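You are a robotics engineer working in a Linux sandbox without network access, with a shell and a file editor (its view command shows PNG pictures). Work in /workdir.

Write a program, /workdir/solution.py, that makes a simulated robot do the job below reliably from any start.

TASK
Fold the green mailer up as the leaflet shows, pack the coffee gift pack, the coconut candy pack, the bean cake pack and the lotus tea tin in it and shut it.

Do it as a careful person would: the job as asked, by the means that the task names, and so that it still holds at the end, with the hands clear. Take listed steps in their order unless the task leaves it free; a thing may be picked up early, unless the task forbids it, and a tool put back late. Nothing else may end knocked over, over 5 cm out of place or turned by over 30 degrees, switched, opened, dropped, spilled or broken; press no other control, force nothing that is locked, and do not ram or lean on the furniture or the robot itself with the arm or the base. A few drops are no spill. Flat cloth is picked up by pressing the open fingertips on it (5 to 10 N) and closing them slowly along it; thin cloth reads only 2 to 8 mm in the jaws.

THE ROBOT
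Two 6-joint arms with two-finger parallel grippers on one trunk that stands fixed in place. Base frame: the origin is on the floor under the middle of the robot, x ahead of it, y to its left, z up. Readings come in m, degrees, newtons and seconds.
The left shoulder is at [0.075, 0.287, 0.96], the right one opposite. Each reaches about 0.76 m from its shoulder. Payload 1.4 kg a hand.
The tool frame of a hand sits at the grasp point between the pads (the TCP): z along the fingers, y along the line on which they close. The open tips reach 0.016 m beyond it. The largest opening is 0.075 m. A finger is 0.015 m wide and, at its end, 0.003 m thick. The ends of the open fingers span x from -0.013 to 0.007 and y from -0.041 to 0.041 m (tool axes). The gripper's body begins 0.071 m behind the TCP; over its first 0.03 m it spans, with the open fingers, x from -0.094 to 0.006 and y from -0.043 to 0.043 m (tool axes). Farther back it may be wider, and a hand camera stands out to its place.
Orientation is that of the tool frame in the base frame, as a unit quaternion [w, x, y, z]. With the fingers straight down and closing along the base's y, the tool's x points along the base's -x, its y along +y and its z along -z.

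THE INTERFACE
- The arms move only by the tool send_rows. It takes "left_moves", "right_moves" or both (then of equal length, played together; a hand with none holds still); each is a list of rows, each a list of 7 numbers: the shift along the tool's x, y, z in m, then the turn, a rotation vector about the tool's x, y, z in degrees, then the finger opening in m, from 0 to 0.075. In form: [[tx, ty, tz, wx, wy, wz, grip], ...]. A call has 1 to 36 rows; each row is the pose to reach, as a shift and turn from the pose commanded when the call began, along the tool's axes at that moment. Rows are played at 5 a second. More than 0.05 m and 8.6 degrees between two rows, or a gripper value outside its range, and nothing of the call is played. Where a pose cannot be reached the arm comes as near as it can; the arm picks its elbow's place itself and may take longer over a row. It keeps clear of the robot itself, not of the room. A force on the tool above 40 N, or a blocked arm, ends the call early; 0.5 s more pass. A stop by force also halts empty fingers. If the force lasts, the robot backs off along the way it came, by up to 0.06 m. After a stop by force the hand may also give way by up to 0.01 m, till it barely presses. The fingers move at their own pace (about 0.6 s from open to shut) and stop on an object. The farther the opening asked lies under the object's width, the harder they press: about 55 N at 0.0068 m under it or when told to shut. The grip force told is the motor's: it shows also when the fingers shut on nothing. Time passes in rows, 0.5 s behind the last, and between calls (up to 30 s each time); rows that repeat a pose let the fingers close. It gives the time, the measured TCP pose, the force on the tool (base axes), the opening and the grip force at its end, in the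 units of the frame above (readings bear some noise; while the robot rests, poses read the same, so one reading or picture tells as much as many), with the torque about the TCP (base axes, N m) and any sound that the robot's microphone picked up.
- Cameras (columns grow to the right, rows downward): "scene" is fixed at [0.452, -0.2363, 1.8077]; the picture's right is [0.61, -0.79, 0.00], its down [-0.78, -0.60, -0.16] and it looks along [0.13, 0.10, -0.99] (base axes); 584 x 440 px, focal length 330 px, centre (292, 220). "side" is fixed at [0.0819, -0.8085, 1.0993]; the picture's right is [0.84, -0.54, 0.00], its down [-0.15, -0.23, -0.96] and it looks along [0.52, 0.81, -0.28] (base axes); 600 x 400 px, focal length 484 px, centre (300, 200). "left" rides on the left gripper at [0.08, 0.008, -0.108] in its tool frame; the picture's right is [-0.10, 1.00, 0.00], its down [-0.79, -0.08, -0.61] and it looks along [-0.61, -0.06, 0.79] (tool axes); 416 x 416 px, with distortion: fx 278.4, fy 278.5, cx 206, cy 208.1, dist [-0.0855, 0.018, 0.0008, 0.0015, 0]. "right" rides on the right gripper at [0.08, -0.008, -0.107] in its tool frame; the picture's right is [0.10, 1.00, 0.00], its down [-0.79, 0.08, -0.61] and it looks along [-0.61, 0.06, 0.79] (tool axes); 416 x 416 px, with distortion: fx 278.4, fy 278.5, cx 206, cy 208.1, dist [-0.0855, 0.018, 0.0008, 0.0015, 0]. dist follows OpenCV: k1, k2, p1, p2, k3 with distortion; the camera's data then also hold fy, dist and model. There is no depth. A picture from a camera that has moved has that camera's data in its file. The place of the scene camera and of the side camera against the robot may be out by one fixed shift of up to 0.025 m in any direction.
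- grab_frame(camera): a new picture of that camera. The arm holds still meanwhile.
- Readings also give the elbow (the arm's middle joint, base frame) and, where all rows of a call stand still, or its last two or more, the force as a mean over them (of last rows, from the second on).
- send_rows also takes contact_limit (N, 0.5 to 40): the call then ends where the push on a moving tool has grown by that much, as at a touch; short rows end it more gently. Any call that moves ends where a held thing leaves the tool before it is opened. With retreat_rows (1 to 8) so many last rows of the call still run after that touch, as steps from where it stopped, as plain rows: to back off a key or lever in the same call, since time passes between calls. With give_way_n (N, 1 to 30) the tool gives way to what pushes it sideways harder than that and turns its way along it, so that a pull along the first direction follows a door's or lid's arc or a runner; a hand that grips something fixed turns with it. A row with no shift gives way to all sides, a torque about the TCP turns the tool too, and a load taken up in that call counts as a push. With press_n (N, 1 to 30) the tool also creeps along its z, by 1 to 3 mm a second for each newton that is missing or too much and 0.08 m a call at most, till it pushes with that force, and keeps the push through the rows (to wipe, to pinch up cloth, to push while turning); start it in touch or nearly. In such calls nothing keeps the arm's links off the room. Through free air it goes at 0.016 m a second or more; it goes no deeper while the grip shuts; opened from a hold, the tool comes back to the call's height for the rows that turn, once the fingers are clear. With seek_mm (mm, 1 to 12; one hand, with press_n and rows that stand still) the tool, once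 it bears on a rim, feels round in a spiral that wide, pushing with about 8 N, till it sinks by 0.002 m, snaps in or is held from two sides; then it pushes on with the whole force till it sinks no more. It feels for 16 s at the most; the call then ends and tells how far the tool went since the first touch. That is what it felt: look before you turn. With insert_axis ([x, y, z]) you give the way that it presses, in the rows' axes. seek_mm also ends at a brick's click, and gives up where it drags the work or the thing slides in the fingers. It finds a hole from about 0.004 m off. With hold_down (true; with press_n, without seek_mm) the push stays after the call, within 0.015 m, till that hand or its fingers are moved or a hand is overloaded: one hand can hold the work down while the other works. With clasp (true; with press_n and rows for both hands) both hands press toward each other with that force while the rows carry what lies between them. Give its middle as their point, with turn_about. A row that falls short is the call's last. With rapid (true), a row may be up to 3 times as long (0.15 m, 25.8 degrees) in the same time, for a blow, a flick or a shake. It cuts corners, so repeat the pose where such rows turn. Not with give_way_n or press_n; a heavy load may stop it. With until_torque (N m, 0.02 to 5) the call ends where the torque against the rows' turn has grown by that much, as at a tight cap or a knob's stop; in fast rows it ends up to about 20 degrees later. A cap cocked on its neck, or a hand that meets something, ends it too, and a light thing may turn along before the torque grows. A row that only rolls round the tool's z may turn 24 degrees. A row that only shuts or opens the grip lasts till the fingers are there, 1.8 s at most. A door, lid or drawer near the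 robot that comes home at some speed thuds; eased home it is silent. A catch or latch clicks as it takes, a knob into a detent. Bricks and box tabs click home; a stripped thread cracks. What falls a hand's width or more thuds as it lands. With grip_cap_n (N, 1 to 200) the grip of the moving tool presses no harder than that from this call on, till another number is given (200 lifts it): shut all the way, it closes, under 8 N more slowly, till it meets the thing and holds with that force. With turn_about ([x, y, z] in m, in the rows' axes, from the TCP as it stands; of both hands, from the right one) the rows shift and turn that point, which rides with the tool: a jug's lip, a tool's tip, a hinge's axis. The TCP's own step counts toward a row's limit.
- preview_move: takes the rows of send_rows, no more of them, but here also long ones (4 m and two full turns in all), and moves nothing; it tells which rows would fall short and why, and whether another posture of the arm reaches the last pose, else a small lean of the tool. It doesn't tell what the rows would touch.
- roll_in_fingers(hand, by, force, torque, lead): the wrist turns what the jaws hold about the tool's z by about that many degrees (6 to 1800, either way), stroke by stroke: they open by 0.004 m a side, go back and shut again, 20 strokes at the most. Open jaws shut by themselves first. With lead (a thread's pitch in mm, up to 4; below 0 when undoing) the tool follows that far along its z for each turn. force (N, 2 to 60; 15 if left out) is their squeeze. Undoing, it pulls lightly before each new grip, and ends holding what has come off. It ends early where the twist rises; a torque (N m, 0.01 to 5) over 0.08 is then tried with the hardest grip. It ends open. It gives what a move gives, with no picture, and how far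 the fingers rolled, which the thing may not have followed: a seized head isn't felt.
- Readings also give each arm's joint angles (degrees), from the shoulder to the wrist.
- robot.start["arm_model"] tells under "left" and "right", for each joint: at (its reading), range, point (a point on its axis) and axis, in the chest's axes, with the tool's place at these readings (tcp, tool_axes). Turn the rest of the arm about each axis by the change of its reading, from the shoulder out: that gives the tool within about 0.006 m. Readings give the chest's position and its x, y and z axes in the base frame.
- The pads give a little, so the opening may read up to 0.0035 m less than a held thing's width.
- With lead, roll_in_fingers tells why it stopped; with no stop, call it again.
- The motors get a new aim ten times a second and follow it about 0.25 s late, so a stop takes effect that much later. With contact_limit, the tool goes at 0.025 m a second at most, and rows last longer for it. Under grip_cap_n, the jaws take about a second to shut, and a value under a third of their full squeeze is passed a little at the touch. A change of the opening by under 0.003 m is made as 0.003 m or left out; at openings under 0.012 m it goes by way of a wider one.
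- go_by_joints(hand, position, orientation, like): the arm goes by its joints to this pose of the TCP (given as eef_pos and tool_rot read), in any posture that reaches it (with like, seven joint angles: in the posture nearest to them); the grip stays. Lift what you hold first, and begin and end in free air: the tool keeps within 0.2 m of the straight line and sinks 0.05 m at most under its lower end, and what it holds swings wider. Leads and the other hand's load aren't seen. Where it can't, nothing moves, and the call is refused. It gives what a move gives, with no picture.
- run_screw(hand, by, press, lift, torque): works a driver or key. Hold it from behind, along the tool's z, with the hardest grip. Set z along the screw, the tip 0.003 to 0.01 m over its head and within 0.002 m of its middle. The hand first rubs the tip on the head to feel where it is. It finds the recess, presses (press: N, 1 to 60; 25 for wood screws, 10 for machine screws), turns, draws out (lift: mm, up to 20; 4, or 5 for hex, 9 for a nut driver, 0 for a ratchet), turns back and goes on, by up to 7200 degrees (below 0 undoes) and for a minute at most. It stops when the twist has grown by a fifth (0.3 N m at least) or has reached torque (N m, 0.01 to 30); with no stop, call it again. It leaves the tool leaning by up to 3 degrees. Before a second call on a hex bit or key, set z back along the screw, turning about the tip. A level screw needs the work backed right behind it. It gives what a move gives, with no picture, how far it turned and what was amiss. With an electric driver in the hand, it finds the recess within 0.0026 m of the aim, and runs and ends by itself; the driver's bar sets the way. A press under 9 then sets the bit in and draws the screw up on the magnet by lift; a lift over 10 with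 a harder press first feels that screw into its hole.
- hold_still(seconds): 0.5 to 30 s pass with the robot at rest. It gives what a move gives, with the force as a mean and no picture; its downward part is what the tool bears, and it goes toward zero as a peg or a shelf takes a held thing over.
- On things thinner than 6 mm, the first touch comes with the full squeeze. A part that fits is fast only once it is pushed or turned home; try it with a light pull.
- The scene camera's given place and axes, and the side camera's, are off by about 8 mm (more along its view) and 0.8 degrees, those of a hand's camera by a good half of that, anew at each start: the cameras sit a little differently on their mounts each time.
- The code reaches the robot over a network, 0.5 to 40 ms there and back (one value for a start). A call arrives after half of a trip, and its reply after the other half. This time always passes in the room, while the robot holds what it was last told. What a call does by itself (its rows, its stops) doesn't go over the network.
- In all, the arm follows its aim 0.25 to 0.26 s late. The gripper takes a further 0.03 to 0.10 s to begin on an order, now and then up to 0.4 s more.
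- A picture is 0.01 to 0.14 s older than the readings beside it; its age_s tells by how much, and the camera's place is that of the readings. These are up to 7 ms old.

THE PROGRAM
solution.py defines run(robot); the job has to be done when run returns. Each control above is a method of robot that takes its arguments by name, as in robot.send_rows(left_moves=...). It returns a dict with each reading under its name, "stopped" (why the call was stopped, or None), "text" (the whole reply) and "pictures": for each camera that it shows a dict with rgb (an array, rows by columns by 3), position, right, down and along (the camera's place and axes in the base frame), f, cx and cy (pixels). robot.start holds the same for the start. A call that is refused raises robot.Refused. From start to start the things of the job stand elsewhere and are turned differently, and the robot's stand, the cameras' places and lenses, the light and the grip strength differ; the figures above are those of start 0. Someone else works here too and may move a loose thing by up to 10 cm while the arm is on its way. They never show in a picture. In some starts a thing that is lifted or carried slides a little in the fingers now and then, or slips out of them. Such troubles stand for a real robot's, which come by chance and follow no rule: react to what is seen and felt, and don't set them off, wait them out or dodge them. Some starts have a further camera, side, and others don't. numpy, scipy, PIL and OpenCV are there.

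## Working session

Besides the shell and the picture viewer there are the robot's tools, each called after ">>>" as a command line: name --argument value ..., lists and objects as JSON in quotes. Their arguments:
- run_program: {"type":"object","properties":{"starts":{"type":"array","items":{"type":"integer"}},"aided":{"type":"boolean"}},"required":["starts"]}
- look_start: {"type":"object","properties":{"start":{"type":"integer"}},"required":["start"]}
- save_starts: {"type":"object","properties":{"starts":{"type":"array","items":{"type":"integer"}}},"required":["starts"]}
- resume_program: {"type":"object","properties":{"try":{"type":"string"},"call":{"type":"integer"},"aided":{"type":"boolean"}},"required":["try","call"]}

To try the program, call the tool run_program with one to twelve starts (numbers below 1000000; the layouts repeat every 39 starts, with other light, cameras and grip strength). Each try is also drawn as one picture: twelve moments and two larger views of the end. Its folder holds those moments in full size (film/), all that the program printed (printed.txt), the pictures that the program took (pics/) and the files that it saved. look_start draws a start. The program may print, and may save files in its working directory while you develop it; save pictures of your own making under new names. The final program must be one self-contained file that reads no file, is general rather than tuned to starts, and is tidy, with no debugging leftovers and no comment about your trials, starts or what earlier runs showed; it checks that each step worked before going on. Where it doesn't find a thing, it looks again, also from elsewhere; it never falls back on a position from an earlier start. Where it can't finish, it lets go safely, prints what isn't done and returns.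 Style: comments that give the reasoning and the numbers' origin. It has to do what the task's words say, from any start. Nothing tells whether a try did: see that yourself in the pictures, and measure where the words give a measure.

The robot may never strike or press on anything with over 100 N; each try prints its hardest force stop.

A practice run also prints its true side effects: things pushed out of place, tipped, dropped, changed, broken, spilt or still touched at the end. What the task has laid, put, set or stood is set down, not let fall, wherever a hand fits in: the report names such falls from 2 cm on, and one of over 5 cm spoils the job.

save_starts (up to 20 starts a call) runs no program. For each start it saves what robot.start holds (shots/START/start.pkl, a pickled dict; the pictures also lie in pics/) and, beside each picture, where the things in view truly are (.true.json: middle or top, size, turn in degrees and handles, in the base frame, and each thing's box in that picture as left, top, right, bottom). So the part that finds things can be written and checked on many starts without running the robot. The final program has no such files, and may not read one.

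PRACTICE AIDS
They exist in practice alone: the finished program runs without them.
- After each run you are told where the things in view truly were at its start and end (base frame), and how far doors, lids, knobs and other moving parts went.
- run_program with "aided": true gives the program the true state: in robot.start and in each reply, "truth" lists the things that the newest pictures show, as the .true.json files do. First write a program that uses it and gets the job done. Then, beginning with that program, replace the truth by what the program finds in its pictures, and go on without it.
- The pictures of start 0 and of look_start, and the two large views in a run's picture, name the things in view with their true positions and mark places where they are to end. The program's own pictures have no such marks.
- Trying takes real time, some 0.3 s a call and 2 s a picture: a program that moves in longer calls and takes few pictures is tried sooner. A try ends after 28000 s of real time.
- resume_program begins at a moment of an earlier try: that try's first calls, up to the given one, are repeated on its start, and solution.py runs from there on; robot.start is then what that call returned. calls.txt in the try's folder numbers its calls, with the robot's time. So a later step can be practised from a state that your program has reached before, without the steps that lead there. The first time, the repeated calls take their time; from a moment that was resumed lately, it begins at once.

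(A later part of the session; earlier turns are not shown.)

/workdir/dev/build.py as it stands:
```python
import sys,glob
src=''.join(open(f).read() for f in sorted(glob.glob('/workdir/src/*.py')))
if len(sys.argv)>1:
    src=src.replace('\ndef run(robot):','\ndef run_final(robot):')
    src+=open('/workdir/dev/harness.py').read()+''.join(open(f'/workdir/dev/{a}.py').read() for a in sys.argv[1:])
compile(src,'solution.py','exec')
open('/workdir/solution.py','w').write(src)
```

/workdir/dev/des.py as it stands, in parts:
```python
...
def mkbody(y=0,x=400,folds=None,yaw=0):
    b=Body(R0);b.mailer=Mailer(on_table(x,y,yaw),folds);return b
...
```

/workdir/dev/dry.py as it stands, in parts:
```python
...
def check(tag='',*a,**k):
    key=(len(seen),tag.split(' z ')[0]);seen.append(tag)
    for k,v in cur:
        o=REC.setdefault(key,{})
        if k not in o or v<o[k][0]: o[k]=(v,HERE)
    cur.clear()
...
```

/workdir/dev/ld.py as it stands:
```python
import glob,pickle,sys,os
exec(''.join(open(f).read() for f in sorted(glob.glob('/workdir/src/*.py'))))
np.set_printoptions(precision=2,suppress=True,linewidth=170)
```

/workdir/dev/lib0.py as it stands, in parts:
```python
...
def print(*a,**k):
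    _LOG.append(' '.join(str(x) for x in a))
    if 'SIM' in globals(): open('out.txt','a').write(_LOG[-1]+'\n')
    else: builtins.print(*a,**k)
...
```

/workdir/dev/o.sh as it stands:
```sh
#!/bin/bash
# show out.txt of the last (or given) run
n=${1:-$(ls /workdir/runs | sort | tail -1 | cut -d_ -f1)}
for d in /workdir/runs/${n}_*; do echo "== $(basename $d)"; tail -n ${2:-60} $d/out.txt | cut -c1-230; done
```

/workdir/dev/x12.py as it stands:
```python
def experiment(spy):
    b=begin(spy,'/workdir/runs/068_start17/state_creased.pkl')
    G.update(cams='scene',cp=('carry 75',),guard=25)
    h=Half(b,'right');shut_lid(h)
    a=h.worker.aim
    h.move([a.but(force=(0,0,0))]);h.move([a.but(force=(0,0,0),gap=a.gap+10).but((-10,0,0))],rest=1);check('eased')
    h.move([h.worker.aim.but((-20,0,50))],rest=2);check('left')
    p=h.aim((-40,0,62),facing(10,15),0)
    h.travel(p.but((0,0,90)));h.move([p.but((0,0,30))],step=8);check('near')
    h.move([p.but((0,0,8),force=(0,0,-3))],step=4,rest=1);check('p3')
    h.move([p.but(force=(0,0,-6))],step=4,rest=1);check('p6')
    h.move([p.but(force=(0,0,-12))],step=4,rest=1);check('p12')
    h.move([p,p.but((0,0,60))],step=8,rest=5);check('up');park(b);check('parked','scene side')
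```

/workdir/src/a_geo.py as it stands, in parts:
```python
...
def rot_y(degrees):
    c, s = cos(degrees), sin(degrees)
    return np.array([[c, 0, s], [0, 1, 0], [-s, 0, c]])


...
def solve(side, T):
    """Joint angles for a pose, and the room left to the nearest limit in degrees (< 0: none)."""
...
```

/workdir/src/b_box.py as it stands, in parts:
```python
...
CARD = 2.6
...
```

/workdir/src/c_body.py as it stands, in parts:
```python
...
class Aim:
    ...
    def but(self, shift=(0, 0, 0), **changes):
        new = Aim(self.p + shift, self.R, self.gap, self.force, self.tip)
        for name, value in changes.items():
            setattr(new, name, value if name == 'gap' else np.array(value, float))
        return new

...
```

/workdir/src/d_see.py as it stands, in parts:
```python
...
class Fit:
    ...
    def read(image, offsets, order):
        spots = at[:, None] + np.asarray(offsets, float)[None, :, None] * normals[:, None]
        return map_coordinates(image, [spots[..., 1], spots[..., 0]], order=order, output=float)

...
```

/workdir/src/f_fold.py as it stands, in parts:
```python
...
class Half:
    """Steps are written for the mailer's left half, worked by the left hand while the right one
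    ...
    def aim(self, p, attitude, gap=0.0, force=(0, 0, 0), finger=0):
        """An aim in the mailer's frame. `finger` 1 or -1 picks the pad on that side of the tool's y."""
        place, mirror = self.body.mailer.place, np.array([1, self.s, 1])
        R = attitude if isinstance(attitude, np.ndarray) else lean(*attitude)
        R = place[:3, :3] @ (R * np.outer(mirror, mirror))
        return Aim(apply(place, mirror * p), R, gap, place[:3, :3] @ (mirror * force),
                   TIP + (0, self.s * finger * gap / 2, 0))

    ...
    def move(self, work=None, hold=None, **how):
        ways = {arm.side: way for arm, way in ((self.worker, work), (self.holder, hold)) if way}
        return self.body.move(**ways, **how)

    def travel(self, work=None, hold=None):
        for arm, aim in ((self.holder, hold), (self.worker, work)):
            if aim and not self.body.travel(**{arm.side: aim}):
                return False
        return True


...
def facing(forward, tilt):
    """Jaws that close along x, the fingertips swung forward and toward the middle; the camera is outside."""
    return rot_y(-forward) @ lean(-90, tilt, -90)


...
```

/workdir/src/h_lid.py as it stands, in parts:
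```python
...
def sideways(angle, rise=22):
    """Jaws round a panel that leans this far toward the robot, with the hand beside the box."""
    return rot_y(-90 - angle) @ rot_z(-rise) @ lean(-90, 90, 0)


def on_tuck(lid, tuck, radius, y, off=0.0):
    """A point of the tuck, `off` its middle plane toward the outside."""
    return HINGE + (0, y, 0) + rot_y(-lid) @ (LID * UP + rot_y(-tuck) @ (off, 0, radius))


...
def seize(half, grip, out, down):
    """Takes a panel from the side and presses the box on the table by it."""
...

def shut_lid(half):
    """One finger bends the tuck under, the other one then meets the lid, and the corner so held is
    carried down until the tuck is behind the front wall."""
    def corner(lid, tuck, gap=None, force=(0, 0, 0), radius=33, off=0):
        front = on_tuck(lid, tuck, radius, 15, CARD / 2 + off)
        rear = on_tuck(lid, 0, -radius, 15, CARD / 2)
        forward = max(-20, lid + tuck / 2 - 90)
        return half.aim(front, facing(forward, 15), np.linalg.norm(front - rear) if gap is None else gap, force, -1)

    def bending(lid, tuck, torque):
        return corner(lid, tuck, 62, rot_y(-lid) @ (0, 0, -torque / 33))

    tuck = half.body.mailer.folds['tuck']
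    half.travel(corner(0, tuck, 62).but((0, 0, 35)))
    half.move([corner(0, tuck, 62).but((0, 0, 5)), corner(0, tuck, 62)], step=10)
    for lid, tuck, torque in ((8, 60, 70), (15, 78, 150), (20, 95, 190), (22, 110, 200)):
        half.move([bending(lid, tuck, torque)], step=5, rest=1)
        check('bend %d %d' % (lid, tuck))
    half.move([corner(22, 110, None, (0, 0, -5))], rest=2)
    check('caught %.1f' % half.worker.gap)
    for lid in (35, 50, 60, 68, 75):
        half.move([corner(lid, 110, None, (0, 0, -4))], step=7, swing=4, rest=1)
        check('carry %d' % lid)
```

```bash
cd /workdir && cat src/f_fold.py dev/dry.py dev/harness.py
```

```text
# ---------------------------------------------------------------- folding

class Half:
    """Steps are written for the mailer's left half, worked by the left hand while the right one
    holds; this mirrors them for the other half."""

    def __init__(self, body, side):
        self.body, self.side, self.s = body, side, SIGN[side]
        self.worker, self.holder = body.arms[side], body.other(side)

    def aim(self, p, attitude, gap=0.0, force=(0, 0, 0), finger=0):
        """An aim in the mailer's frame. `finger` 1 or -1 picks the pad on that side of the tool's y."""
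        place, mirror = self.body.mailer.place, np.array([1, self.s, 1])
        R = attitude if isinstance(attitude, np.ndarray) else lean(*attitude)
        R = place[:3, :3] @ (R * np.outer(mirror, mirror))
        return Aim(apply(place, mirror * p), R, gap, place[:3, :3] @ (mirror * force),
                   TIP + (0, self.s * finger * gap / 2, 0))

    def reached(self, arm):
        """Where the point that an arm last aimed with now is, in the mailer's frame."""
        return apply(inverse(self.body.mailer.place), arm.here(arm.aim.tip).p) * (1, self.s, 1)

    def move(self, work=None, hold=None, **how):
        ways = {arm.side: way for arm, way in ((self.worker, work), (self.holder, hold)) if way}
        return self.body.move(**ways, **how)

    def travel(self, work=None, hold=None):
        for arm, aim in ((self.holder, hold), (self.worker, work)):
            if aim and not self.body.travel(**{arm.side: aim}):
                return False
        return True


def observe(body, cameras=('scene',), **folds):
    """Brings the mailer's place, and the creases named with their spreads, up to date."""
    folds = {name.replace('_', ' '): spread for name, spread in folds.items()}
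    pictures = [body.look(camera) for camera in cameras]
    fit = Fit(pictures, body.mailer, place=(6, 2), folds=folds, pixels=8)
    if not agrees(fit, 60):
        fit = Fit(pictures, search(pictures[0], body.mailer, 130, range(-40, 41, 3)), place=(6, 2), folds=folds)
    body.mailer = fit.mailer
    return fit


def touch_down(aim, force):
    """Aims that bring a fingertip down on a spot and load it. The last millimetres go slowly,
    since a quicker landing is read as a blow."""
    return [aim.but((0, 0, z)) for z in (8, 4.5, 2, 0)] + [aim.but(force=(0, 0, -1.5)), aim.but(force=(0, 0, -force))]


def square_up(body, target, spot=None):
    """Drags the blank with both hands, pressing on two spots, until it lies square at the target."""
    for _ in range(8):
        start = body.mailer.place
        angle, shift = yaw_of(inverse(start) @ target), (target - start)[:3, 3]
        if abs(angle) < 2.5 and np.abs(shift).max() < 9:
            return
        x, y = spot or (np.clip(420 - start[0, 3], 0, 150), 75)
        spots = {side: np.array([x, y * s, CARD + 1]) for side, s in SIGN.items()}
        share = min(1, 80 / max(np.linalg.norm(apply(target, p) - apply(start, p)) for p in spots.values()))
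        goal = pose(start[:3, 3] + share * shift, start[:3, :3] @ rot_z(share * angle))
        above, down, drag, up = {}, {}, {}, {}
        for side, p in spots.items():
            # Card grips the table about as well as the fingertips grip card: it follows by 70 %.
            way = apply(goal, p) - apply(start, p)
            way = way / 0.7 + 4 * unit(way)
            first = Aim(apply(start, p) - 0.15 * way, lean(-90 * SIGN[side], 32, 0), 0)
            last, pull = first.but(way), 2.5 * (unit(way) - UP)
            above[side], down[side] = first.but((0, 0, 25)), touch_down(first, 2.5)
            drag[side] = [first.but(force=pull), last.but(force=pull), last.but(force=-2.5 * UP)]
            up[side] = [last, last.but((0, 0, 25))]
        for side in SIGN:
            body.travel(**{side: above[side]})
        if body.move(**down) and body.move(step=12, **drag):
            body.mailer.place = goal
        body.move(**up)
        observe(body)
        check('slid')
    raise Failed('the blank does not slide square')


def press(half, p, attitude, gap=0.0, force=12):
    """The holding hand pins the card to the table with its fingertips."""
    spot = half.aim((*p, CARD + 1), attitude, gap)
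    half.travel(hold=spot.but((0, 0, 28)))
    half.move(hold=touch_down(spot, force))


def let_go(half, away=(0, 0, 30)):
    light = half.holder.aim.but(force=(0, 0, 0))
    away = half.aim(away, (0, 0, 0)).p - half.body.mailer.place[:3, 3]
    half.move(hold=[light.but(force=-2 * UP), light, light.but(10 * UP), light.but(away)], step=25)


def catch_edge(half, x, y, attitude, gap, push):
    """Nothing gets under a flap that lies flat on the table. So a finger is pressed against its cut
    edge, from outside along y, and takes it up by friction. Returns the finger's y and z at the touch."""
    def pad(y, z, inward=0.0, up=0.0):
        return half.aim((x, y, z), attitude, gap, (0, -inward, up), 1)

    half.travel(pad(y + 10, 30))
    half.move([pad(y + 10, z) for z in (9, 6, 4, 2)] + [pad(y + 10, 2, 0, -1)], rest=1)
    low = half.reached(half.worker)[2]
    # A tip that slides quickly over the table rises and misses the edge; one that starts up quickly loses it.
    half.move([pad(y + 9, low, 0, -1.5), pad(y + 2, low, 2, -1.5), pad(y, low, 4, -1.5), pad(y, low, push + 1, -1.5)],
              step=1.3, rest=1)
    y = half.reached(half.worker)[1]
    half.move([pad(y, low, push)], rest=1)
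    half.move([pad(y, low + 5, push, 0.3)], step=1.25)
    check('edge y %.1f z %.1f' % (y, low))
    return y, low


def lift_wing(half):
    """Bends the lid's wing up far enough for its crease to keep a bend."""
    attitude, radius = (-13, 35, 0), 140 - WING_Y
    y, low = catch_edge(half, 180, 140, attitude, 60, 6)
    half.move([half.aim((180, y - radius + radius * cos(a), low + radius * sin(a)), attitude, 60,
                        rot_x(0.6 * a) @ (0, -6, 1), 1) for a in range(10, 43, 4)], step=5)
    y, z = half.reached(half.worker)[1:]
    half.move([half.worker.aim.but(force=(0, 0, 0))]
              + [half.aim(p, attitude, 60, finger=1) for p in ((180, y + 15, z + 5), (180, 155, z + 15))], step=12)


def between(table, at):
    """Reads a row of numbers off a table {key: row} between its keys."""
    return tuple(np.interp(at, list(table), column) for column in zip(*table.values()))


def fork(half, angle, gap, finger=1, radius=110, y=75, force=(0, 0), at=None):
    """The working hand round the lid from its side. Finger 1 is the one behind the lid; the
    force is given toward the robot and downward."""
    roll, rise = between({0: (0, -10), 20: (5, -6), 50: (35, 5), 70: (62, 15), 85: (85, 20), 115: (115, 24),
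                          135: (135, 30)}, angle)
    R = rot_y(-roll) @ rot_z(-rise) @ lean(-90, np.interp(angle, (0, 20, 50, 80), (66, 75, 82, 90)), 0)
    lid = rot_y(-angle)
    p = np.array([WALL_X, y, CARD / 2]) + lid @ (radius, 0, -finger * CARD / 2)
    return half.aim(p if at is None else at, R, gap, (-force[0], 0, -force[1]), finger)


def fold_back_wall(half):
    press(half, (180, -40), (25, 35, 20), force=9)
    lift_wing(half)
    let_go(half)
    check('wing')
    press(half, (-10, -30), (30, 38, 60), force=10)
    half.travel(fork(half, 0, OPEN, at=(178, 160, 30)))
    half.move([fork(half, 0, OPEN, at=(178, y, z)) for y, z in ((155, 9), (150, 5.5), (145, 3.5))], step=12)
    half.move([fork(half, 0, OPEN, at=p) for p in ((178, 110, 3.5), (172, 75, 5))], step=6)
    check('under')
    half.move([fork(half, a, np.interp(a, (20, 80), (OPEN, 20))) for a in range(5, 91, 5)], step=15)
    check('raised')


def facing(forward, tilt):
    """Jaws that close along x, the fingertips swung forward and toward the middle; the camera is outside."""
    return rot_y(-forward) @ lean(-90, tilt, -90)


def pinch(half, angle, gap=0, push=0, rise=28, y=72, radius=112):
    """The working hand square on the lid. It pushes along the lid, whose crease would buckle otherwise."""
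    along = rot_y(-angle) @ (1, 0, 0)
    return half.aim((WALL_X, y, CARD / 2) + radius * along, rot_y(-angle) @ rot_z(-rise) @ lean(-90, 90, 0), gap, -push * along)


# A wall springs back by 40 % of its fold, so it has to go to 150 degrees to stay upright. From
# 135 on its ears bear on the side flaps. Angles, and the N mm they took in pressing trials:
OVER_FOLD = ((138, 330), (143, 600), (147, 950), (151, 1350))


def crease_back_wall(half):
    """Rolls the lid over with the far hand; the near one, which can push harder, presses the wall."""
    body, near = half.body, Half(half.body, half.holder.side)
    half.move([pinch(half, 90, 20)])
    half.move([pinch(half, 90)], rest=2)
    half.move([pinch(half, 90, push=6)])
    let_go(half, (-20, -40, 50))
    park(body, near.side)
    rolled = [pinch(half, a).but(force=-6 * UP) for a in range(90, 136, 5)]
    half.move(rolled, step=15, rest=1)
    body.mailer.folds['back'] = 135
    observe(body, back=3, lid=3)
    check('over')

    def on(angle, force=0.0, off=0.0):
        p = (WALL_X, 20, CARD / 2) + rot_y(-angle) @ (50, 0, -4.5 - off)
        return near.aim(p, facing(0, 22), 0, rot_y(-angle - 6) @ UP * force)

    near.travel(on(133, 0, 30))
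    near.move([on(133, 0, 4), on(134, 2)], step=5)
    for angle, torque in OVER_FOLD:
        near.move([on(angle + 2, torque / 50)], step=3, rest=2)
        check('press %d' % angle)
    near.move([on(146, 10), on(138, 3), on(133, 0, 8), on(133, 0, 40)], step=10)
    near.move([near.worker.aim.but((0, -20 * half.s, 40))])
    park(body, near.side)
    half.move([aim.but(force=-2 * UP) for aim in rolled[::-1]], step=15)
    half.move([pinch(half, 90), pinch(half, 90, 25)], rest=2)
    body.mailer.folds['back'] = 88
    observe(body, back=4, lid=3)
    check('back')


def fold_front_wall(half, target):
    """The front wall lies flat and nothing gets under it. But with the back wall set, laying the lid
    back tips the floor up, and the near hand can pinch the front wall in the air."""
    body, near = half.body, Half(half.body, half.holder.side)
    half.move([pinch(half, 75, 25, rise=20)] + [fork(half, a, 25, -1) for a in range(65, 24, -5)], step=10, rest=1)
    body.mailer.folds.update(floor=56, back=72, lid=0)
    observe(body, floor=8, back=8, lid=2)
    tilt, radius = body.mailer.folds['floor'], 44
    check('tipped %.0f' % tilt)

    def grip(tilt, angle, gap=0, radius=radius, down=0):
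        p = (WALL_X, 20, CARD / 2) + rot_y(tilt) @ (-2 * WALL_X, 0, 0) + rot_y(angle) @ (-radius, 0, 0)
        return near.aim(p, facing(90 - angle, 22), gap, -down * UP)

    seized = [grip(tilt, tilt, gap, r).but(R=grip(tilt, 64).R) for gap, r in ((OPEN, 95), (OPEN, radius), (0, radius))]
    near.travel(seized[0])
    near.move(seized[1:2], rest=1)
    near.move(seized[2:], rest=3)
    check('gripped')
    body.mailer.place = target
    lowering = ((0.8 * tilt, 66, 35), (0.6 * tilt, 68, 45), (0.45 * tilt, 72, 55), (0.27 * tilt, 76, 65), (8, 80, 72))
    near.move([grip(t, a) for t, a, _ in lowering], [fork(half, lid, 25, 0) for _, _, lid in lowering], step=12)
    near.move([grip(3, 82), grip(0, 85), grip(0, 90, down=5)], [pinch(half, 75, 25, rise=20)], step=4, rest=1)
    body.mailer.folds.update(floor=0, front=90, back=75)
    at = near.reached(near.worker)
    radius = at[2] - CARD / 2
    body.mailer.place = target @ pose((at[0] + WALL_X, 0, 0))
    check('landed')
    half.move([pinch(half, 75, rise=20)], rest=2)
    half.move([pinch(half, 75, push=7, rise=20)])
    near.move([grip(0, a, 0, radius, 4) for a in (96, 102, 107)], step=6, rest=1)
    check('rolled')

    def on(angle, force, forward=0, gap=40, off=0):
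        """The pad that is nearer the robot, on the wall's outer face."""
        p = (-WALL_X, 20, CARD / 2) + rot_y(angle) @ (-radius - 2, 0, -CARD / 2 - off)
        return near.aim(p, facing(forward, 22), gap, rot_y(angle + 5) @ UP * force, -1)

    near.move([on(107, 4, -17, 0), on(112, 4.5, -16, 10), on(118, 5, -13, 22), on(126, 5, -8), on(134, 5.5)], step=3, rest=1)
    check('opened')
    for angle, torque in OVER_FOLD:
        near.move([on(angle + 2, torque / radius)], step=3, rest=2)
        check('press %d' % angle)
    near.move([on(146, 10), on(138, 4), on(125, 2), on(110, 1, gap=60), on(90, 0, gap=60, off=12)], step=10)
    near.move([near.worker.aim.but((0, 0, 45))])
    half.move([pinch(half, 76, rise=20), pinch(half, 86, rise=20), pinch(half, 86, 50, rise=20)], rest=1)
    half.move([pinch(half, 86, 50, rise=20, y=165)])
    park(body)
    body.mailer.folds.update(front=87, back=85)
    observe(body, front=6, back=6, lid=5)
    check('walls')


def wall_grip(half, gap=0, down=0, z=38, tilt=0):
    """The holding hand on the top of the front wall; `tilt` tips the box about its back edge."""
    p = (WALL_X, -55, 0) + rot_y(tilt) @ (-2 * WALL_X, 0, z)
    return half.aim(p, rot_y(tilt - 2) @ lean(90, 46, 90), gap, -down * UP)


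def hold_wall(half, down=10):
    """Pinched and pressed down, the box can neither slide nor turn."""
    half.travel(hold=wall_grip(half, 50, z=85))
    half.move(hold=[wall_grip(half, 50)])
    half.move(hold=[wall_grip(half)], rest=2)
    half.move(hold=[wall_grip(half, down=down)])


def release_wall(half):
    light = half.holder.aim.but(force=(0, 0, 0))
    half.move(hold=[light])
    half.move(hold=[light.but(gap=40)], rest=1)
    half.move(hold=[light.but((0, -20 * half.s, 55), gap=40)])


def fold_ear(half, end):
    """Sweeps the ear at the front (end -1) or back (1) in, and on to 168 degrees; it springs back to 88.
    The fingertips stay low, where they hardly tilt the wall."""
    name = f'{half.side} {"front" if end < 0 else "back"} ear'

    def behind(angle, push=0.0, z=15, off=0, attitude=None):
        along, normal = np.array([-end * sin(angle), cos(angle), 0]), np.array([-end * cos(angle), -sin(angle), 0])
        p = (end * WALL_X, EAR_Y, z) + np.interp(angle, (20, 90), (41, 36)) * along - (4.5 + 2 * sin(angle) ** 2 + off) * normal
        forward = np.interp(angle, (0, 170), (14, -8)) if end < 0 else 25
        return half.aim(p, attitude or facing(forward, 38), 0, push * normal)

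    if end < 0:
        half.travel(behind(-35, z=65))
        half.move([behind(-35)], step=15)
        first = -30
    else:
        # The lid's wing hangs over this ear: a flatter hand has to bring it out from under it first.
        def flat(angle, push=0.0):
            return behind(angle, push, attitude=(np.interp(angle, (20, 85), (-84, -66)), 52, np.interp(angle, (20, 85), (0, 24))))
        out = np.array([0, 35 * half.s, 10])
        half.travel(flat(-35).but(out))
        half.move([flat(-35)], step=15)
        half.move([flat(a, np.interp(a, (0, 30), (0, 1.5))) for a in range(-30, 101, 10)], step=8, rest=1)
        check('stroke')
        half.move([flat(50), flat(50).but(2 * out)], step=20)
        half.body.mailer.folds[name] = 55
        half.travel(behind(45, z=30).but(out))
        half.move([behind(45).but(out / 2), behind(50)], step=12)
        first = 60
    half.move([behind(a, np.interp(a, (0, 30), (0, 1.5))) for a in (*range(first, 161, 10), 168)], step=8, rest=1)
    check('ear')
    half.move([behind(a, off=3) for a in range(150, 89, -20)] + [behind(105, off=22, z=40).but((-end * 10, 0, 0))], step=15)
    half.body.mailer.folds[name] = 88


def side_jaws(half, y, z, tilt, gap=0.0, force=(0, 0), forward=15):
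    """The tip of the inner finger at a side wall; the hand leans forward too, to stay clear of the lid."""
    return half.aim((-20, y, z), rot_y(-forward) @ lean(-90, tilt, 0), gap, (0, *force), -1)


def raise_side(half, hold):
    """Tipping the box takes the side flap off the table, so the fingers can get under it.
    hold(tilt, down) is the aim of the other hand, which has the box in its jaws."""
    def under(angle):
        radius = np.interp(angle, (34, 90), (102, 106))
        return side_jaws(half, SIDE_Y + radius * cos(angle) + 4 * sin(angle), radius * sin(angle) + 1,
                         np.interp(angle, (20, 90), (45, 30)), force=(-0.6 * sin(angle), 0.6 * cos(angle)))

    half.travel(side_jaws(half, 243, 30, 45))
    half.move(hold=[hold(0, 0)])
    half.move([side_jaws(half, 238, 8, 47)], [hold(t, 0) for t in (5, 10, 15)], step=10, rest=1)
    check('tipped')
    half.move([side_jaws(half, 216, 7, 47), under(9), under(14)], step=6)
    check('under')
    half.move([under(18), under(22), under(26)], [hold(t, 0) for t in (10, 5, 0)], step=10)
    half.move(hold=[hold(0, 10)])
    half.move([under(a) for a in range(34, 91, 8)], step=12)
    check('%s up' % half.side)


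def roll_side(half):
    """Rolls the inner wall over the ears and works its tabs into their slots. True if they clicked."""
    def over(angle):
        """The inner wall is this far from upright. The outer finger stays behind the outer wall."""
        radius, tilt = np.interp(angle, (0, 90), (42, 36)), np.interp(angle, (90, 120, 145, 160), (30, 20, 10, 0))
        normal = np.array([-cos(angle), -sin(angle)])
        y, z = (np.interp(angle, (0, 110), (SIDE_Y, 96.5)), 60) + radius * np.array([-sin(angle), cos(angle)]) - 3 * normal
        outside = SIDE_Y + np.interp(angle, (0, 40, 110, 160), (2, 12, 12, 4))
        force = np.interp(angle, (60, 120), (1.3, 2.5)) * normal * (angle < 100, 1)
        return side_jaws(half, y, z, tilt, max(0, outside - y) / cos(tilt), force, np.interp(angle, (100, 160), (15, 25)))

    def jaws(y, z, tilt, gap=0.0, down=0):
        return side_jaws(half, y, z, tilt, gap, (0, -down), 25)

    half.move([over(a) for a in range(10, 161, 10)], step=7)
    check('%s over' % half.side)
    # The tabs now stand on the floor, 20 degrees short. To pass over it the inner wall must rise by
    # 3 mm, and then sink by as much into the slots. Shut jaws that roll shift it against the outer wall so.
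    clicks, firm, full = half.body.clicks, {'grip_cap_n': 25}, {'grip_cap_n': 200}
    for _ in range(3):
        half.move([jaws(82, 30, -20, 34)], swing=4, rest=1, options=full)
        half.move([jaws(84, 30, -20)], rest=3, options=firm)
        half.move([jaws(90, 31, -10), jaws(94, 31, 0), jaws(95, 31, 4)], swing=3, rest=1)
        check('rolled gap %.1f' % half.worker.gap)
        if half.worker.gap < 12:
            half.move([jaws(93, 31, 2, 13)], rest=1, options=full)
            half.move([jaws(94, 31, 2)], rest=3, options=firm)
            half.move([jaws(95, 29, -20, down=4)], swing=3, rest=2)
            check('down gap %.1f' % half.worker.gap)
        if half.body.clicks > clicks:
            break
    half.move([jaws(80, 31, 0, 40)], rest=1, options=full)
    half.move([jaws(80, 85, 0, 40)])
    check('side')
    half.body.mailer.folds.update({f'{half.side} {name}': 90 for name in ('outer', 'top', 'inner')})
    return half.body.clicks > clicks


def fold_sides(near, far):
    """The first side is folded while the far hand holds the lid upright: a back wall that leans
    lifts its ear into the way. After that the finished side keeps the wall up."""
    def by_lid(tilt, down, gap=0, y=72):
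        return pinch(far, np.interp(tilt, (0, 5, 15), (90, 71, 60)), gap, down, rise=14, y=y)

    far.travel(by_lid(3, 0, 50, 165))
    far.move([by_lid(3, 0, 50)])
    far.move([by_lid(3, 0)], rest=2)
    far.body.mailer.folds['back'] = 88
    raise_side(near, by_lid)
    roll_side(near)
    far.move([by_lid(0, 0), by_lid(1, 0), by_lid(1, 0, 50)], rest=1)
    far.move([by_lid(1, 0, 50, 165)])
    check('first side')
    hold_wall(far)
    raise_side(far, lambda tilt, down: wall_grip(far, 0, down, tilt=tilt))
    roll_side(far)
    release_wall(far)
# reach/deck/table/arm-arm check of step functions over box places: dry.py "code using b,H(side),W(worker half)" [folds]
exec(open('/workdir/dev/des.py').read())
REC={};cur=[]
def log(*a): pass
def check(tag='',*a,**k):
    key=(len(seen),tag.split(' z ')[0]);seen.append(tag)
    for k,v in cur:
        o=REC.setdefault(key,{})
        if k not in o or v<o[k][0]: o[k]=(v,HERE)
    cur.clear()
def observe(*a,**k): pass
def _follow(self,plans,rest,options):
    n=max(len(p[0]) for p in plans.values())
    for side,(motors,aims) in plans.items():
        arm=self.arms[side];free=len(aims)>1 and aims[0] is aims[-1]
        arm.aim=aims[-1];q=arm.solve(aims[-1])[0];arm.q_read=arm.q_motor=q;arm.gap=arm.gap_command=aims[-1].gap;arm.exact=True;arm.read=forward(side,q)
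        arm.joints=lambda q=q:q
    for side,(motors,aims) in plans.items():
        for aim in (aims[-1:] if aims[0] is aims[-1] else aims[::2]+aims[-1:]):
            g,B=gaps(self,side,aim,touch=('',));w='W' if side==SIDE else 'H';C=self.arms[side].balls(self.arms[side].solve(aim)[1],aim.gap);O=self.other(side);cur.append(('cmdarm',ball_gap(C,O.balls(O.solve(O.aim)[1],O.gap))+10));cur.append((w+'cmddeck',(np.hypot(np.maximum(C[:,0]-DECK_X,0),np.maximum(C[:,2]-DECK_Z,0))-C[:,3]).min()+5))
            cur.extend([(w+'room',g['room']),(w+'deck',g['deck']),(w+'table',g['table']),('arm',ball_gap(B,self.other(side).balls()))])
    return True
Body.follow=_follow
_solve=Arm.solve
def _s(self,aim):
    q,m,r=_solve(self,aim)
    return q,m,r
Failed0=Failed
def _move(self,step=20.,swing=7.,rest=0,options=None,**ways):
    plans={}
    for side,way in ways.items():
        aims=[]
        for goal in way:
            st=aims[-1] if aims else self.arms[side].aim
            n=math.ceil(max(np.linalg.norm(goal.p-apply(st.tool(),goal.tip))/20,1e-6));aims+=[st.toward(goal,(i+1)/n) for i in range(n)]
        plans[side]=aims,aims+[aims[-1].but()]
    return self.follow(plans,0,{})
Body.move=_move
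def _travel(self,rest=0,**goals):
    for side,aim in goals.items():
        try: self.route(side,self.arms[side].solve(aim)[0],aim.gap)
        except Failed: cur.append(('ROUTE',-99))
    return self.follow({s:([a],[a]) for s,a in goals.items()},0,{})
Body.travel=_travel
if __name__=='__main__':
  X0=int(os.environ.get('X',400));folds=eval(sys.argv[2]) if len(sys.argv)>2 else {}
  for y in eval(sys.argv[3]) if len(sys.argv)>3 else (-135,-25,20):
    for x,yaw in((X0-8,3),(X0+8,-3)):
        HERE=(x,y);seen=[];b=mkbody(y,x,dict(folds),yaw);SIDE='left';H=Half(b,'left');park(b);cur.clear()
        exec(sys.argv[1]);check('end')
  for k,o in REC.items():
    bad=[(n,v) for n,v in o.items() if v[0]<{'room':8,'deck':12,'able':3,'arm':30,'darm':30}.get(n[-4:],0)]
    if bad: print(k,*['%s %.0f@%d,%d'%(n,v[0],*v[1]) for n,v in bad])

# ======== dev harness ========
import pickle, time, builtins, os, traceback, copy
np.set_printoptions(precision=1, suppress=True, linewidth=170)
def log(*a):
    open('out.txt', 'a').write(' '.join(str(x) for x in a) + '\n')
SHORT = {'front wall': 'front', 'back wall': 'back', 'lid': 'lid'}
for _s in SIGN:
    for _a, _b in (('front ear', 'front ear'), ('back ear', 'back ear'), ('outer wall', 'outer'), ('wall top', 'top'), ('inner wall', 'inner'), ('lid wing', 'wing')):
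        SHORT[f'{_s} {_a}'] = f'{_s} {_b}'
class Spy:
    """records every call"""
    def __init__(s, robot):
        s.r = robot; s.start = robot.start; s.Refused = robot.Refused; s.n = 0; s.truth = robot.start.get('truth'); s.rec = []; s.t0 = time.time(); s.clock = robot.start['clock']; s.npic = 0
    def __getattr__(s, name):
        f = getattr(s.r, name)
        def call(**kw):
            r = f(**kw); s.n += 1
            if r.get('truth'): s.truth = r['truth']
            s.clock = r.get('clock', s.clock)
            if name == 'grab_frame': s.npic += 1
            for k, v in r.items():
                if 'out of reach' in k or 'sound' in k or 'hear' in k or (k == 'stopped' and v): log('   !!', s.n, k[:30], str(v)[:200])
            return r
        return call
def true_state(spy):
    out = {}; box = None
    for t in spy.truth or []:
        n = t['name']
        if n == 'green mailer': box = t
        elif 'now' in t: out[SHORT.get(n[13:], n[13:])] = t['now']
    return box, out
def true_place(spy):
    box, _ = true_state(spy)
    return on_table(box['centre'][0] * 1e3, box['centre'][1] * 1e3, box['yaw'] + 90)
def state(spy):
    box, f = true_state(spy)
    s = ' '.join('%s=%.0f' % (''.join(w[0] for w in k.split()) if ' ' in k else k, v) for k, v in f.items() if abs(v) > 0.7)
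    if box: s += ' box(%.0f %.0f %.0f y%.0f t%.0f)' % (box['centre'][0] * 1e3, box['centre'][1] * 1e3, box['centre'][2] * 1e3 - 721, (box['yaw'] + 270) % 360 - 180, box['tilt'])
    return s
def variant(tag):
    for i in range(99):
        try: os.makedirs(f'/tmp/lock_{tag}_{i}'); return i
        except FileExistsError: pass
def run(robot):
    spy = Spy(robot)
    try: experiment(spy)
    except SystemExit: pass
    except Exception: log(traceback.format_exc()[-900:])
    log('end: calls', spy.n, 'pics', spy.npic, 'clock', spy.clock, 'real %.0f' % (time.time() - spy.t0))
G = {}
def check(tag='', cam=None):
    b = G['b']; spy = b.robot
    for c in (cam or G.get('cams') or '').split(): spy.grab_frame(camera=c)
    I = inverse(b.mailer.place)
    log('%3d %4.0fs' % (spy.n, spy.clock), tag, '|', *['%s%s' % (h[0], np.round(apply(I, a.here(a.aim.tip).p)).astype(int)) for h, a in b.arms.items() if np.linalg.norm(a.aim.p[:2] - b.mailer.place[:2, 3]) < 330], '|', state(spy),
        '| est(%.0f %.0f y%.1f)' % (*(G['gauge'] @ b.mailer.place)[:2, 3], yaw_of(G['gauge'] @ b.mailer.place)))
    if tag in G.get('cp', ()): checkpoint(tag.replace(' ', '_'))
    if G.get('guard') and true_state(spy)[0] and apart(true_place(spy), G['gauge'] @ b.mailer.place) > G['guard']: log('GUARD'); raise SystemExit
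def dump_state(b):
    return dict(arms={h: {k: (v.__dict__ if k == 'aim' else v) for k, v in a.__dict__.items()} for h, a in b.arms.items()}, place=b.mailer.place, folds=b.mailer.folds,
                rest={k: v for k, v in b.__dict__.items() if k not in ('robot', 'arms', 'mailer', 'reply')}, gauge=G.get('gauge'), n=b.robot.n, extra=G.get('extra'))
def load_state(b, S, cal_only=False):
    for h, a in b.arms.items():
        for k, v in S['arms'][h].items():
            if k == 'aim': v = Aim(**v)
            if not cal_only or k in ('seat', 'offsets', 'mount'): setattr(a, k, v)
        if cal_only: a.aim = a.here()
    b.mailer = Mailer(S['place'], S['folds']); b.__dict__.update(S['rest']); G['gauge'] = S['gauge']; G['extra'] = S.get('extra')
    if not cal_only: b.robot.n = S['n']
def checkpoint(name):
    b = G['b']; pickle.dump(dump_state(b), open(f'state_{name}.pkl', 'wb')); log('checkpoint', name, 'call', b.robot.n)
def begin(spy, resume=None):
    b = G['b'] = Body(spy)
    if resume:
        load_state(b, pickle.load(open(resume, 'rb'))); return b
    key = '/workdir/dev/cal/%.4f_%.4f_%.4f.pkl' % (*spy.start['left_eef_pos'][:2], spy.start['pictures']['scene']['rgb'].mean())
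    G['goods'] = [t for t in spy.truth if 'mailer' not in t['name']]
    if os.path.exists(key):
        load_state(b, pickle.load(open(key, 'rb')), True); park(b)
    else:
        B = true_place(spy); calibrate(b); G['gauge'] = pose((B - b.mailer.place)[:3, 3]); pickle.dump(dump_state(b), open(key, 'wb'))
        log('gauge', G['gauge'][:2, 3], '%.1f' % (yaw_of(B) - yaw_of(b.mailer.place)))
    return b
def true_folds(b, names=None):
    b.look('scene'); f = true_state(b.robot)[1]
    b.mailer.folds.update({k: v for k, v in f.items() if k in b.mailer.folds})
def true_mid(spy):
    L=pickle.load(open('/workdir/dev/layouts.pkl','rb'));c=[t for t in spy.start['truth'] if t['name']=='green mailer'][0]['centre']
    l=min(L.values(),key=lambda l:np.hypot(l['green mailer'][0]-c[0]*1e3,l['green mailer'][1]-c[1]*1e3))
    return (l['coffee gift pack'][1]-40+l['coconut candy pack'][1]+33)/2
```

```bash
cd /workdir && cat src/a_geo.py | head -150
```

```text
import math
import re

import cv2
import numpy as np
from scipy.ndimage import map_coordinates
from scipy.optimize import least_squares

# Lengths are in mm and forces in N throughout; only the robot's calls use metres.
TABLE = 720.0
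UP = np.array([0.0, 0.0, 1.0])


class Failed(Exception):
    """A step could not be done; the text says what is missing."""


# ---------------------------------------------------------------- geometry

def turn(vector):
    """Rotation matrix of a rotation vector in radians."""
    return cv2.Rodrigues(np.asarray(vector, float))[0]


def turn_vector(R):
    angle = math.acos(min(1.0, max(-1.0, (np.trace(R) - 1) / 2)))
    if angle > 3.0:
        return cv2.Rodrigues(np.ascontiguousarray(R))[0].ravel()
    axis = np.array([R[2, 1] - R[1, 2], R[0, 2] - R[2, 0], R[1, 0] - R[0, 1]])
    return axis * (0.5 if angle < 1e-4 else angle / (2 * math.sin(angle)))


def sin(degrees):
    return math.sin(math.radians(degrees))


def cos(degrees):
    return math.cos(math.radians(degrees))


def rot_x(degrees):
    c, s = cos(degrees), sin(degrees)
    return np.array([[1, 0, 0], [0, c, -s], [0, s, c]])


def rot_y(degrees):
    c, s = cos(degrees), sin(degrees)
    return np.array([[c, 0, s], [0, 1, 0], [-s, 0, c]])


def rot_z(degrees):
    c, s = cos(degrees), sin(degrees)
    return np.array([[c, -s, 0], [s, c, 0], [0, 0, 1]])


def pose(p=(0, 0, 0), R=np.eye(3)):
    T = np.eye(4)
    T[:3, :3], T[:3, 3] = R, p
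    return T


def nudge(six):
    """Pose of a small shift (first three) and turn (last three, radians)."""
    return pose(six[:3], turn(six[3:]))


def inverse(T):
    return pose(-T[:3, :3].T @ T[:3, 3], T[:3, :3].T)


def part_way(a, b, t):
    return pose(a[:3, 3] + t * (b - a)[:3, 3], a[:3, :3] @ turn(t * turn_vector(a[:3, :3].T @ b[:3, :3])))


def apply(T, points):
    return np.asarray(points, float) @ T[:3, :3].T + T[:3, 3]


def on_table(x, y, yaw):
    return pose((x, y, TABLE), rot_z(yaw))


def yaw_of(T):
    return math.degrees(math.atan2(T[1, 0], T[0, 0]))


def unit(v):
    v = np.asarray(v, float)
    return v / (np.linalg.norm(v, axis=-1, keepdims=True) + 1e-12)


def from_quaternion(q):
    w, x, y, z = unit(q)
    return np.array([[1 - 2 * (y * y + z * z), 2 * (x * y - w * z), 2 * (x * z + w * y)],
                     [2 * (x * y + w * z), 1 - 2 * (x * x + z * z), 2 * (y * z - w * x)],
                     [2 * (x * z - w * y), 2 * (y * z + w * x), 1 - 2 * (x * x + y * y)]])


def to_quaternion(R):
    vector = turn_vector(R)
    half = np.linalg.norm(vector) / 2
    return [math.cos(half), *map(float, math.sin(half) * unit(vector))]


def lean(toward, tilt, yaw):
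    """A hand's orientation: turned by yaw about the vertical (0: camera on the near side,
    jaws closing along y), then the fingertips swung by tilt toward the azimuth given."""
    return rot_z(toward) @ rot_y(-tilt) @ rot_z(yaw - toward) @ rot_y(180)


# ---------------------------------------------------------------- the arms
# Both arms are the same chain (figures from robot.start["arm_model"]): a vertical axis, three
# parallel ones, a wrist that swings sideways, and a roll. Angles here are in radians and have
# the same sense for both arms.

SIGN = {'left': 1, 'right': -1}
SHOULDER_Z, SHOULDER_OUT, UPPER_ARM, FOREARM, WRIST = 960.0, 20.0, 264.0, 252.3, 74.0
ELBOW_BEND = math.radians(13.75)
WRIST_TO_TCP = np.array([44.0, 0.0, 166.0])
LIMITS = np.radians([[-145, 145], [-88, 118], [2, 175], [-88, 88], [-88, 88], [-118, 118]])


def chain(side, q):
    """The tool's pose, and each joint's axis and a point on it."""
    out = np.array([math.cos(q[0]), math.sin(q[0]), 0.0])
    across = np.array([-out[1], out[0], 0.0])
    points = [np.array([60.0, 300.0 * SIGN[side], SHOULDER_Z])]
    pitch = q[1] + q[2] + q[3]
    for length, slope in ((SHOULDER_OUT, math.pi / 2), (UPPER_ARM, q[1]),
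                          (FOREARM, q[1] + q[2] - ELBOW_BEND), (WRIST, pitch)):
        points.append(points[-1] + length * (math.sin(slope) * out + math.cos(slope) * UP))
    wrist = rot_z(math.degrees(q[0])) @ rot_y(math.degrees(pitch))
    R = wrist @ rot_x(math.degrees(q[4])) @ rot_z(math.degrees(q[5]))
    axes = np.array([UP, across, across, across, wrist[:, 0], R[:, 2]])
    return pose(points[-1] + R @ WRIST_TO_TCP, R), axes, np.array(points + points[-1:])


def forward(side, q):
    return chain(side, q)[0]


def solve(side, T):
    """Joint angles for a pose, and the room left to the nearest limit in degrees (< 0: none)."""
    R = T[:3, :3]
    x, y, z = T[:3, 3] - R @ WRIST_TO_TCP - (60.0, 300.0 * SIGN[side], SHOULDER_Z)
    azimuth = math.atan2(y, x)
    local = rot_z(-math.degrees(azimuth)) @ R
    pitch = math.atan2(local[0, 2], local[2, 2]) % (2 * math.pi)
    swing = -math.asin(min(1.0, max(-1.0, local[1, 2])))
    roll = math.atan2(local[1, 0], local[1, 1])
```

```bash
cd /workdir && cat dev/des.py | head -40; cat > /tmp/r1.py <<'E'
exec(open('/workdir/dev/des.py').read())
for X in (392,402):
  b=mkbody(0,X,{},0);H=Half(b,'left')
  for lid,tuck,dz in ((0,47,25),(0,47,0),(15,47,0),(15,80,0),(22,110,0),(60,110,0),(75,105,0)):
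    print(X,lid,tuck,dz,end=': ')
    for tilt in (15,30):
      for f in (-10,0,10,20,30):
        a=H.aim(on_tuck(lid,tuck,33,15,1.3)+(0,0,dz),facing(f,tilt),62,(0,0,0),-1)
        print('%4.0f'%H.worker.solve(a)[2],end='')
      print(' |',end='')
    print()
E
python3 /tmp/r1.py
```

```text
exec(open('/workdir/dev/ld.py').read())
import itertools
np.set_printoptions(precision=0,suppress=True,linewidth=170)
ST=pickle.load(open('/workdir/shots/6/start.pkl','rb'))
class R0: start=ST
def mkbody(y=0,x=400,folds=None,yaw=0):
    b=Body(R0);b.mailer=Mailer(on_table(x,y,yaw),folds);return b
def _finger():
    P=[]
    Z=[16,8,-12,-52,-57];X0=[-6,-13,-32,-75,-75];YI=[0,0,1,3.5,3.5];YO=[2.5,3.5,6,24,24]
    for z in np.arange(16,-57.1,-3):
        f=lambda v:np.interp(-z,-np.array(Z),v)
        for x in np.linspace(f(X0),6.5,2+int((6-f(X0))/6)):
            P+=[(x,f(YI),z),(x,f(YO),z)]
    return np.array(P)
FING=_finger()
BODY=np.array([(x,y,z) for x in np.linspace(-94,6,11) for y in np.linspace(-43,43,9) for z in(-57,-72,-87,-101) if x in(-94,6) or abs(y)==43 or z in(-57,-101)])
def cloud(b,side,aim):
    """points (n,4) with radius, and the distance of each from the fingertip"""
    arm=b.arms[side];q,_,room=arm.solve(aim);T=aim.tool();f=FING+(0,aim.gap/2,0)
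    L=np.vstack([f,f*(1,-1,1),BODY]);B=arm.balls(q,aim.gap)
    return np.vstack([np.c_[apply(T,L),np.zeros(len(L))],B[22:]]),np.r_[np.linalg.norm(L-aim.tip,axis=1),np.full(len(B)-22,150)],room,B
def polyd(P,poly):
    a=np.array(poly,float);e=np.roll(a,-1,0)-a;r=P[:,None]-a
    t=np.clip((r*e).sum(-1)/(e*e).sum(-1),0,1);d=np.linalg.norm(r-t[...,None]*e,axis=-1).min(1)
    c=e[:,0]*r[...,1]-e[:,1]*r[...,0];return np.where((c>=0).all(1)|(c<=0).all(1),0,d)
def gaps(b,side,aim,folds=None,touch=(),near=22):
    """clearances by name; panels in touch (and the table) ignore the finger's last bit"""
    P,far,room,B=cloud(b,side,aim);m=Mailer(b.mailer.place,{**b.mailer.folds,**(folds or {})});out={'room':room}
    for n,F in m.frames().items():
        k=far>(near if any(t in n for t in touch) else -1)
        L=apply(inverse(F),P[k,:3]);d=np.hypot(polyd(L[:,:2],PANELS[n][3]),L[:,2]-1.3)-1.3-P[k,3];out[n]=d.min()
    k=far>near;out['table']=(P[k,2]-P[k,3]).min()-TABLE
    out['deck']=(np.hypot(np.maximum(P[:,0]-DECK_X,0),np.maximum(P[:,2]-DECK_Z,0))-P[:,3]).min()
    return out,B
def worst(g,n=4): return ' '.join('%s %.0f'%(k.replace('left ','L').replace('right ','R').replace(' ',''),v) for k,v in sorted(g.items(),key=lambda kv:kv[1])[:n])
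def draw(items,name='v/m.png',sc=1.3):
    """items: list of (body, folds, {side:aim}); three views each"""
    rows=[]
    for b,folds,aims in items:
392 0 47 25:  -25  -1  21  36  50 |   4  23  38  51  61 |
392 0 47 0:  -15   9  27  42  56 |  12  29  43  57  61 |
392 15 47 0:    4  20  34  47  59 |  23  37  50  62  62 |
392 15 80 0:   10  25  39  51  63 |  28  41  54  65  58 |
392 22 110 0:   17  31  44  56  67 |  34  47  59  64  54 |
392 60 110 0:   35  47  59  64  55 |  51  63  60  51  42 |
392 75 105 0:   40  53  65  61  53 |  57  64  57  48  40 |
402 0 47 25:  -32  -7  20  35  50 |  -3  21  36  51  60 |
402 0 47 0:  -23   3  26  41  55 |   5  27  42  56  60 |
402 15 47 0:   -0  19  33  46  59 |  21  35  48  61  63 |
402 15 80 0:    7  24  37  50  63 |  26  40  53  64  60 |
402 22 110 0:   14  29  43  56  68 |  32  45  58  65  56 |
402 60 110 0:   33  46  58  66  57 |  49  62  62  53  44 |
402 75 105 0:   38  51  64  63  54 |  55  63  59  50  42 |
```

```bash
cd /workdir && sed -i 's/forward = max(-20, lid + tuck \/ 2 - 90)/forward = max(5, lid + tuck \/ 2 - 90)/; s/facing(forward, 15), np.linalg/facing(forward, 25), np.linalg/' src/h_lid.py && X=399 python3 dev/dry.py "b.clicks=0;b.carrying=False
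shut_lid(H)" "{'front':90,'back':90,'tuck':47}" "(0,)" ; python3 dev/build.py x12
```

```text
(no output)
```

>>> resume_program --try "068_start17" --call 290 --aided true

```text
start 17: the program ran to its end; ended at 464 s after 6 calls; force stops 0; side effects: gift box lid is still touched; gift box flap is still touched; picture: runs/070_start17/film.png
truly, at the start (base frame, m): green mailer middle [0.363, -0.196, 0.721], turned -57.0 degrees; coffee gift pack middle [0.345, 0.175, 0.731], turned -81.0 degrees; green mailer inside top [0.366, -0.194, 0.723], turned -57.0 degrees; coconut candy pack middle [0.327, -0.423, 0.729], turned -106.0 degrees; bean cake pack middle [0.475, 0.179, 0.729], turned -120.0 degrees; lotus tea tin middle [0.443, -0.467, 0.73], turned 9.0 degrees; green mailer left inner wall middle [0.255, -0.032, 0.721], turned to 0.0 degrees (shut 90.0, open 0.0); green mailer left wall top middle [0.272, -0.058, 0.721], turned to 0.0 degrees (shut 90.0, open 0.0); green mailer left outer wall middle [0.29, -0.086, 0.721], turned to -0.0 degrees (shut 90.0, open 0.0); green mailer left back ear middle [0.365, -0.046, 0.721], turned to 0.0 degrees (shut 90.0, open 0.0); green mailer right front ear middle [0.361, -0.347, 0.721], turned to -0.0 degrees (shut 90.0, open 0.0); green mailer front wall middle [0.292, -0.243, 0.721], turned to 0.0 degrees (shut 90.0, open 0.0); green mailer left front ear middle [0.224, -0.138, 0.721], turned to -0.0 degrees (shut 90.0, open 0.0); green mailer right outer wall middle [0.436, -0.307, 0.721], turned to -0.0 degrees (shut 90.0, open 0.0); green mailer left lid wing middle [0.443, -0.008, 0.721], turned to 0.0 degrees (shut 90.0, open 0.0); green mailer right wall top middle [0.453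, -0.334, 0.721], turned to 0.0 degrees (shut 90.0, open 0.0)
truly, at the end (base frame, m): green mailer middle [0.37, -0.008, 0.721], turned -95.0 degrees; coffee gift pack middle [0.345, 0.175, 0.731], turned -81.0 degrees; coconut candy pack middle [0.327, -0.423, 0.729], turned -106.0 degrees; bean cake pack middle [0.475, 0.179, 0.729], turned -120.0 degrees; lotus tea tin middle [0.443, -0.467, 0.73], turned 9.0 degrees; green mailer tuck flap middle [0.388, -0.009, 0.905], turned to 38.8 degrees (shut 90.0, open 0.0); green mailer lid middle [0.416, -0.011, 0.834], turned to 8.1 degrees (shut 90.0, open 0.0); green mailer right lid wing middle [0.388, -0.101, 0.831], turned to 91.2 degrees (shut 90.0, open 0.0); green mailer left lid wing middle [0.403, 0.082, 0.831], turned to 89.8 degrees (shut 90.0, open 0.0); green mailer back wall middle [0.426, -0.012, 0.751], turned to 91.3 degrees (shut 90.0, open 0.0); green mailer right wall top middle [0.362, -0.108, 0.78], turned to 80.5 degrees (shut 90.0, open 0.0); green mailer left wall top middle [0.378, 0.092, 0.78], turned to 81.0 degrees (shut 90.0, open 0.0); green mailer right inner wall middle [0.362, -0.104, 0.752], turned to 98.7 degrees (shut 90.0, open 0.0); green mailer right outer wall middle [0.362, -0.111, 0.751], turned to 89.6 degrees (shut 90.0, open 0.0); green mailer front wall middle [0.314, -0.003, 0.75], turned to 89.5 degrees (shut 90.0, open 0.0); green mailer left outer wall middle [0.379, 0.095, 0.751], turned to 89.6 degrees (shut 90.0, open 0.0)
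truly, parts that move: green mailer left inner wall turns from 90 (shut) to 0 (open) degrees: 0 at the start, 0 to 0 on the way, 0 at the end; green mailer left wall top turns from 90 (shut) to 0 (open) degrees: 0 at the start, 0 to 81 on the way, 81 at the end; green mailer left outer wall turns from 90 (shut) to 0 (open) degrees: -0 at the start, -0 to 89.6 on the way, 89.6 at the end; green mailer left back ear turns from 90 (shut) to 0 (open) degrees: 0 at the start, 0 to 0 on the way, 0 at the end; green mailer right front ear turns from 90 (shut) to 0 (open) degrees: -0 at the start, -0 to -0 on the way, -0 at the end; green mailer front wall turns from 90 (shut) to 0 (open) degrees: 0 at the start, 0 to 89.5 on the way, 89.5 at the end; green mailer left front ear turns from 90 (shut) to 0 (open) degrees: -0 at the start, -0 to -0 on the way, -0 at the end; green mailer right outer wall turns from 90 (shut) to 0 (open) degrees: -0 at the start, -0 to 89.6 on the way, 89.6 at the end
```

```bash
cd /workdir && dev/o.sh "" 60 | cut -c1-260
```

```text
== 070_start17
294  463s bend 8 60 | r[ 20 -14 183] | tf=44 lid=10 rw=91 lw=90 rt=80 back=91 lt=81 ri=99 ro=90 front=90 lo=90 box(399 -9 0 y-1 t0) | est(395 -7 y0.5)
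296  464s bend 15 78 | r[ 13 -15 170] | tf=39 lid=8 rw=91 lw=90 back=91 rt=80 lt=81 ri=99 ro=90 front=90 lo=90 box(370 -8 0 y-5 t0) | est(395 -7 y0.5)
GUARD
end: calls 296 pics 2 clock 464.4 real 18
```

```bash
cd /workdir && python3 - <<'E'
s=open('src/h_lid.py').read()
i=s.index('def shut_lid')
s=s[:i]+'''def shut_lid(half):
    """One finger bends the tuck under, the other one then meets the lid, and the corner so held is
    carried down until the tuck is behind the front wall."""
    other = Half(half.body, half.holder.side)

    def corner(lid, tuck, gap=None, force=(0, 0, 0), radius=33, off=0):
        front = on_tuck(lid, tuck, radius, 25, CARD / 2 + off)
        rear = on_tuck(lid, 0, -radius, 25, CARD / 2)
        forward = max(8, lid + tuck / 2 - 90)
        return half.aim(front, facing(forward, 25), np.linalg.norm(front - rear) if gap is None else gap, force, -1)

    def bending(lid, tuck, torque):
        return corner(lid, tuck, 62, rot_y(-lid) @ (0, 0, -torque / 33))

    def pinched(lid, tuck, gap=0, out=0):
        return other.aim(on_tuck(lid, tuck, 22, 68 + out), sideways(lid + tuck), gap)

    seize(other, pinched(0, 50), 60, 0)
    other.move([pinched(-5, 63), pinched(-10, 76)], step=6, rest=1)
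    check('rolled')
    half.body.mailer.folds.update(lid=-10, tuck=76)
    half.travel(corner(-10, 76, 62).but((0, 0, 30)))
    half.move([corner(-10, 76, 62).but((0, 0, 5)), corner(-10, 76, 62), bending(-10, 78, 100)], step=10)
    check('landed')
    half.move([bending(-8, 82, 170)], [pinched(-8, 82, 18)], rest=1)
    other.move([pinched(-8, 82, 18, 60)])
    check('handed')
    for lid, tuck, torque in ((0, 90, 190), (10, 102, 195), (20, 113, 200)):
        half.move([bending(lid, tuck, torque)], step=5, rest=1)
        check('bend %d %d' % (lid, tuck))
    half.move([corner(20, 113, None, (0, 0, -5))], rest=2)
    check('caught %.1f' % half.worker.gap)
    for lid in (35, 50, 60, 68, 75):
        half.move([corner(lid, 113, None, (0, 0, -4))], step=7, swing=4, rest=1)
        check('carry %d' % lid)
'''
open('src/h_lid.py','w').write(s)
E
sed -i "s/Half(b,'right')/Half(b,'left')/; s/cp=('carry 75',)/cp=('carry 75','handed')/" dev/x12.py
X=399 python3 dev/dry.py "b.clicks=0;b.carrying=False
shut_lid(H)" "{'front':90,'back':90,'tuck':47}" "(0,)" ; python3 dev/build.py x12
```

```text
(2, 'handed') Hroom 5@407,0
```

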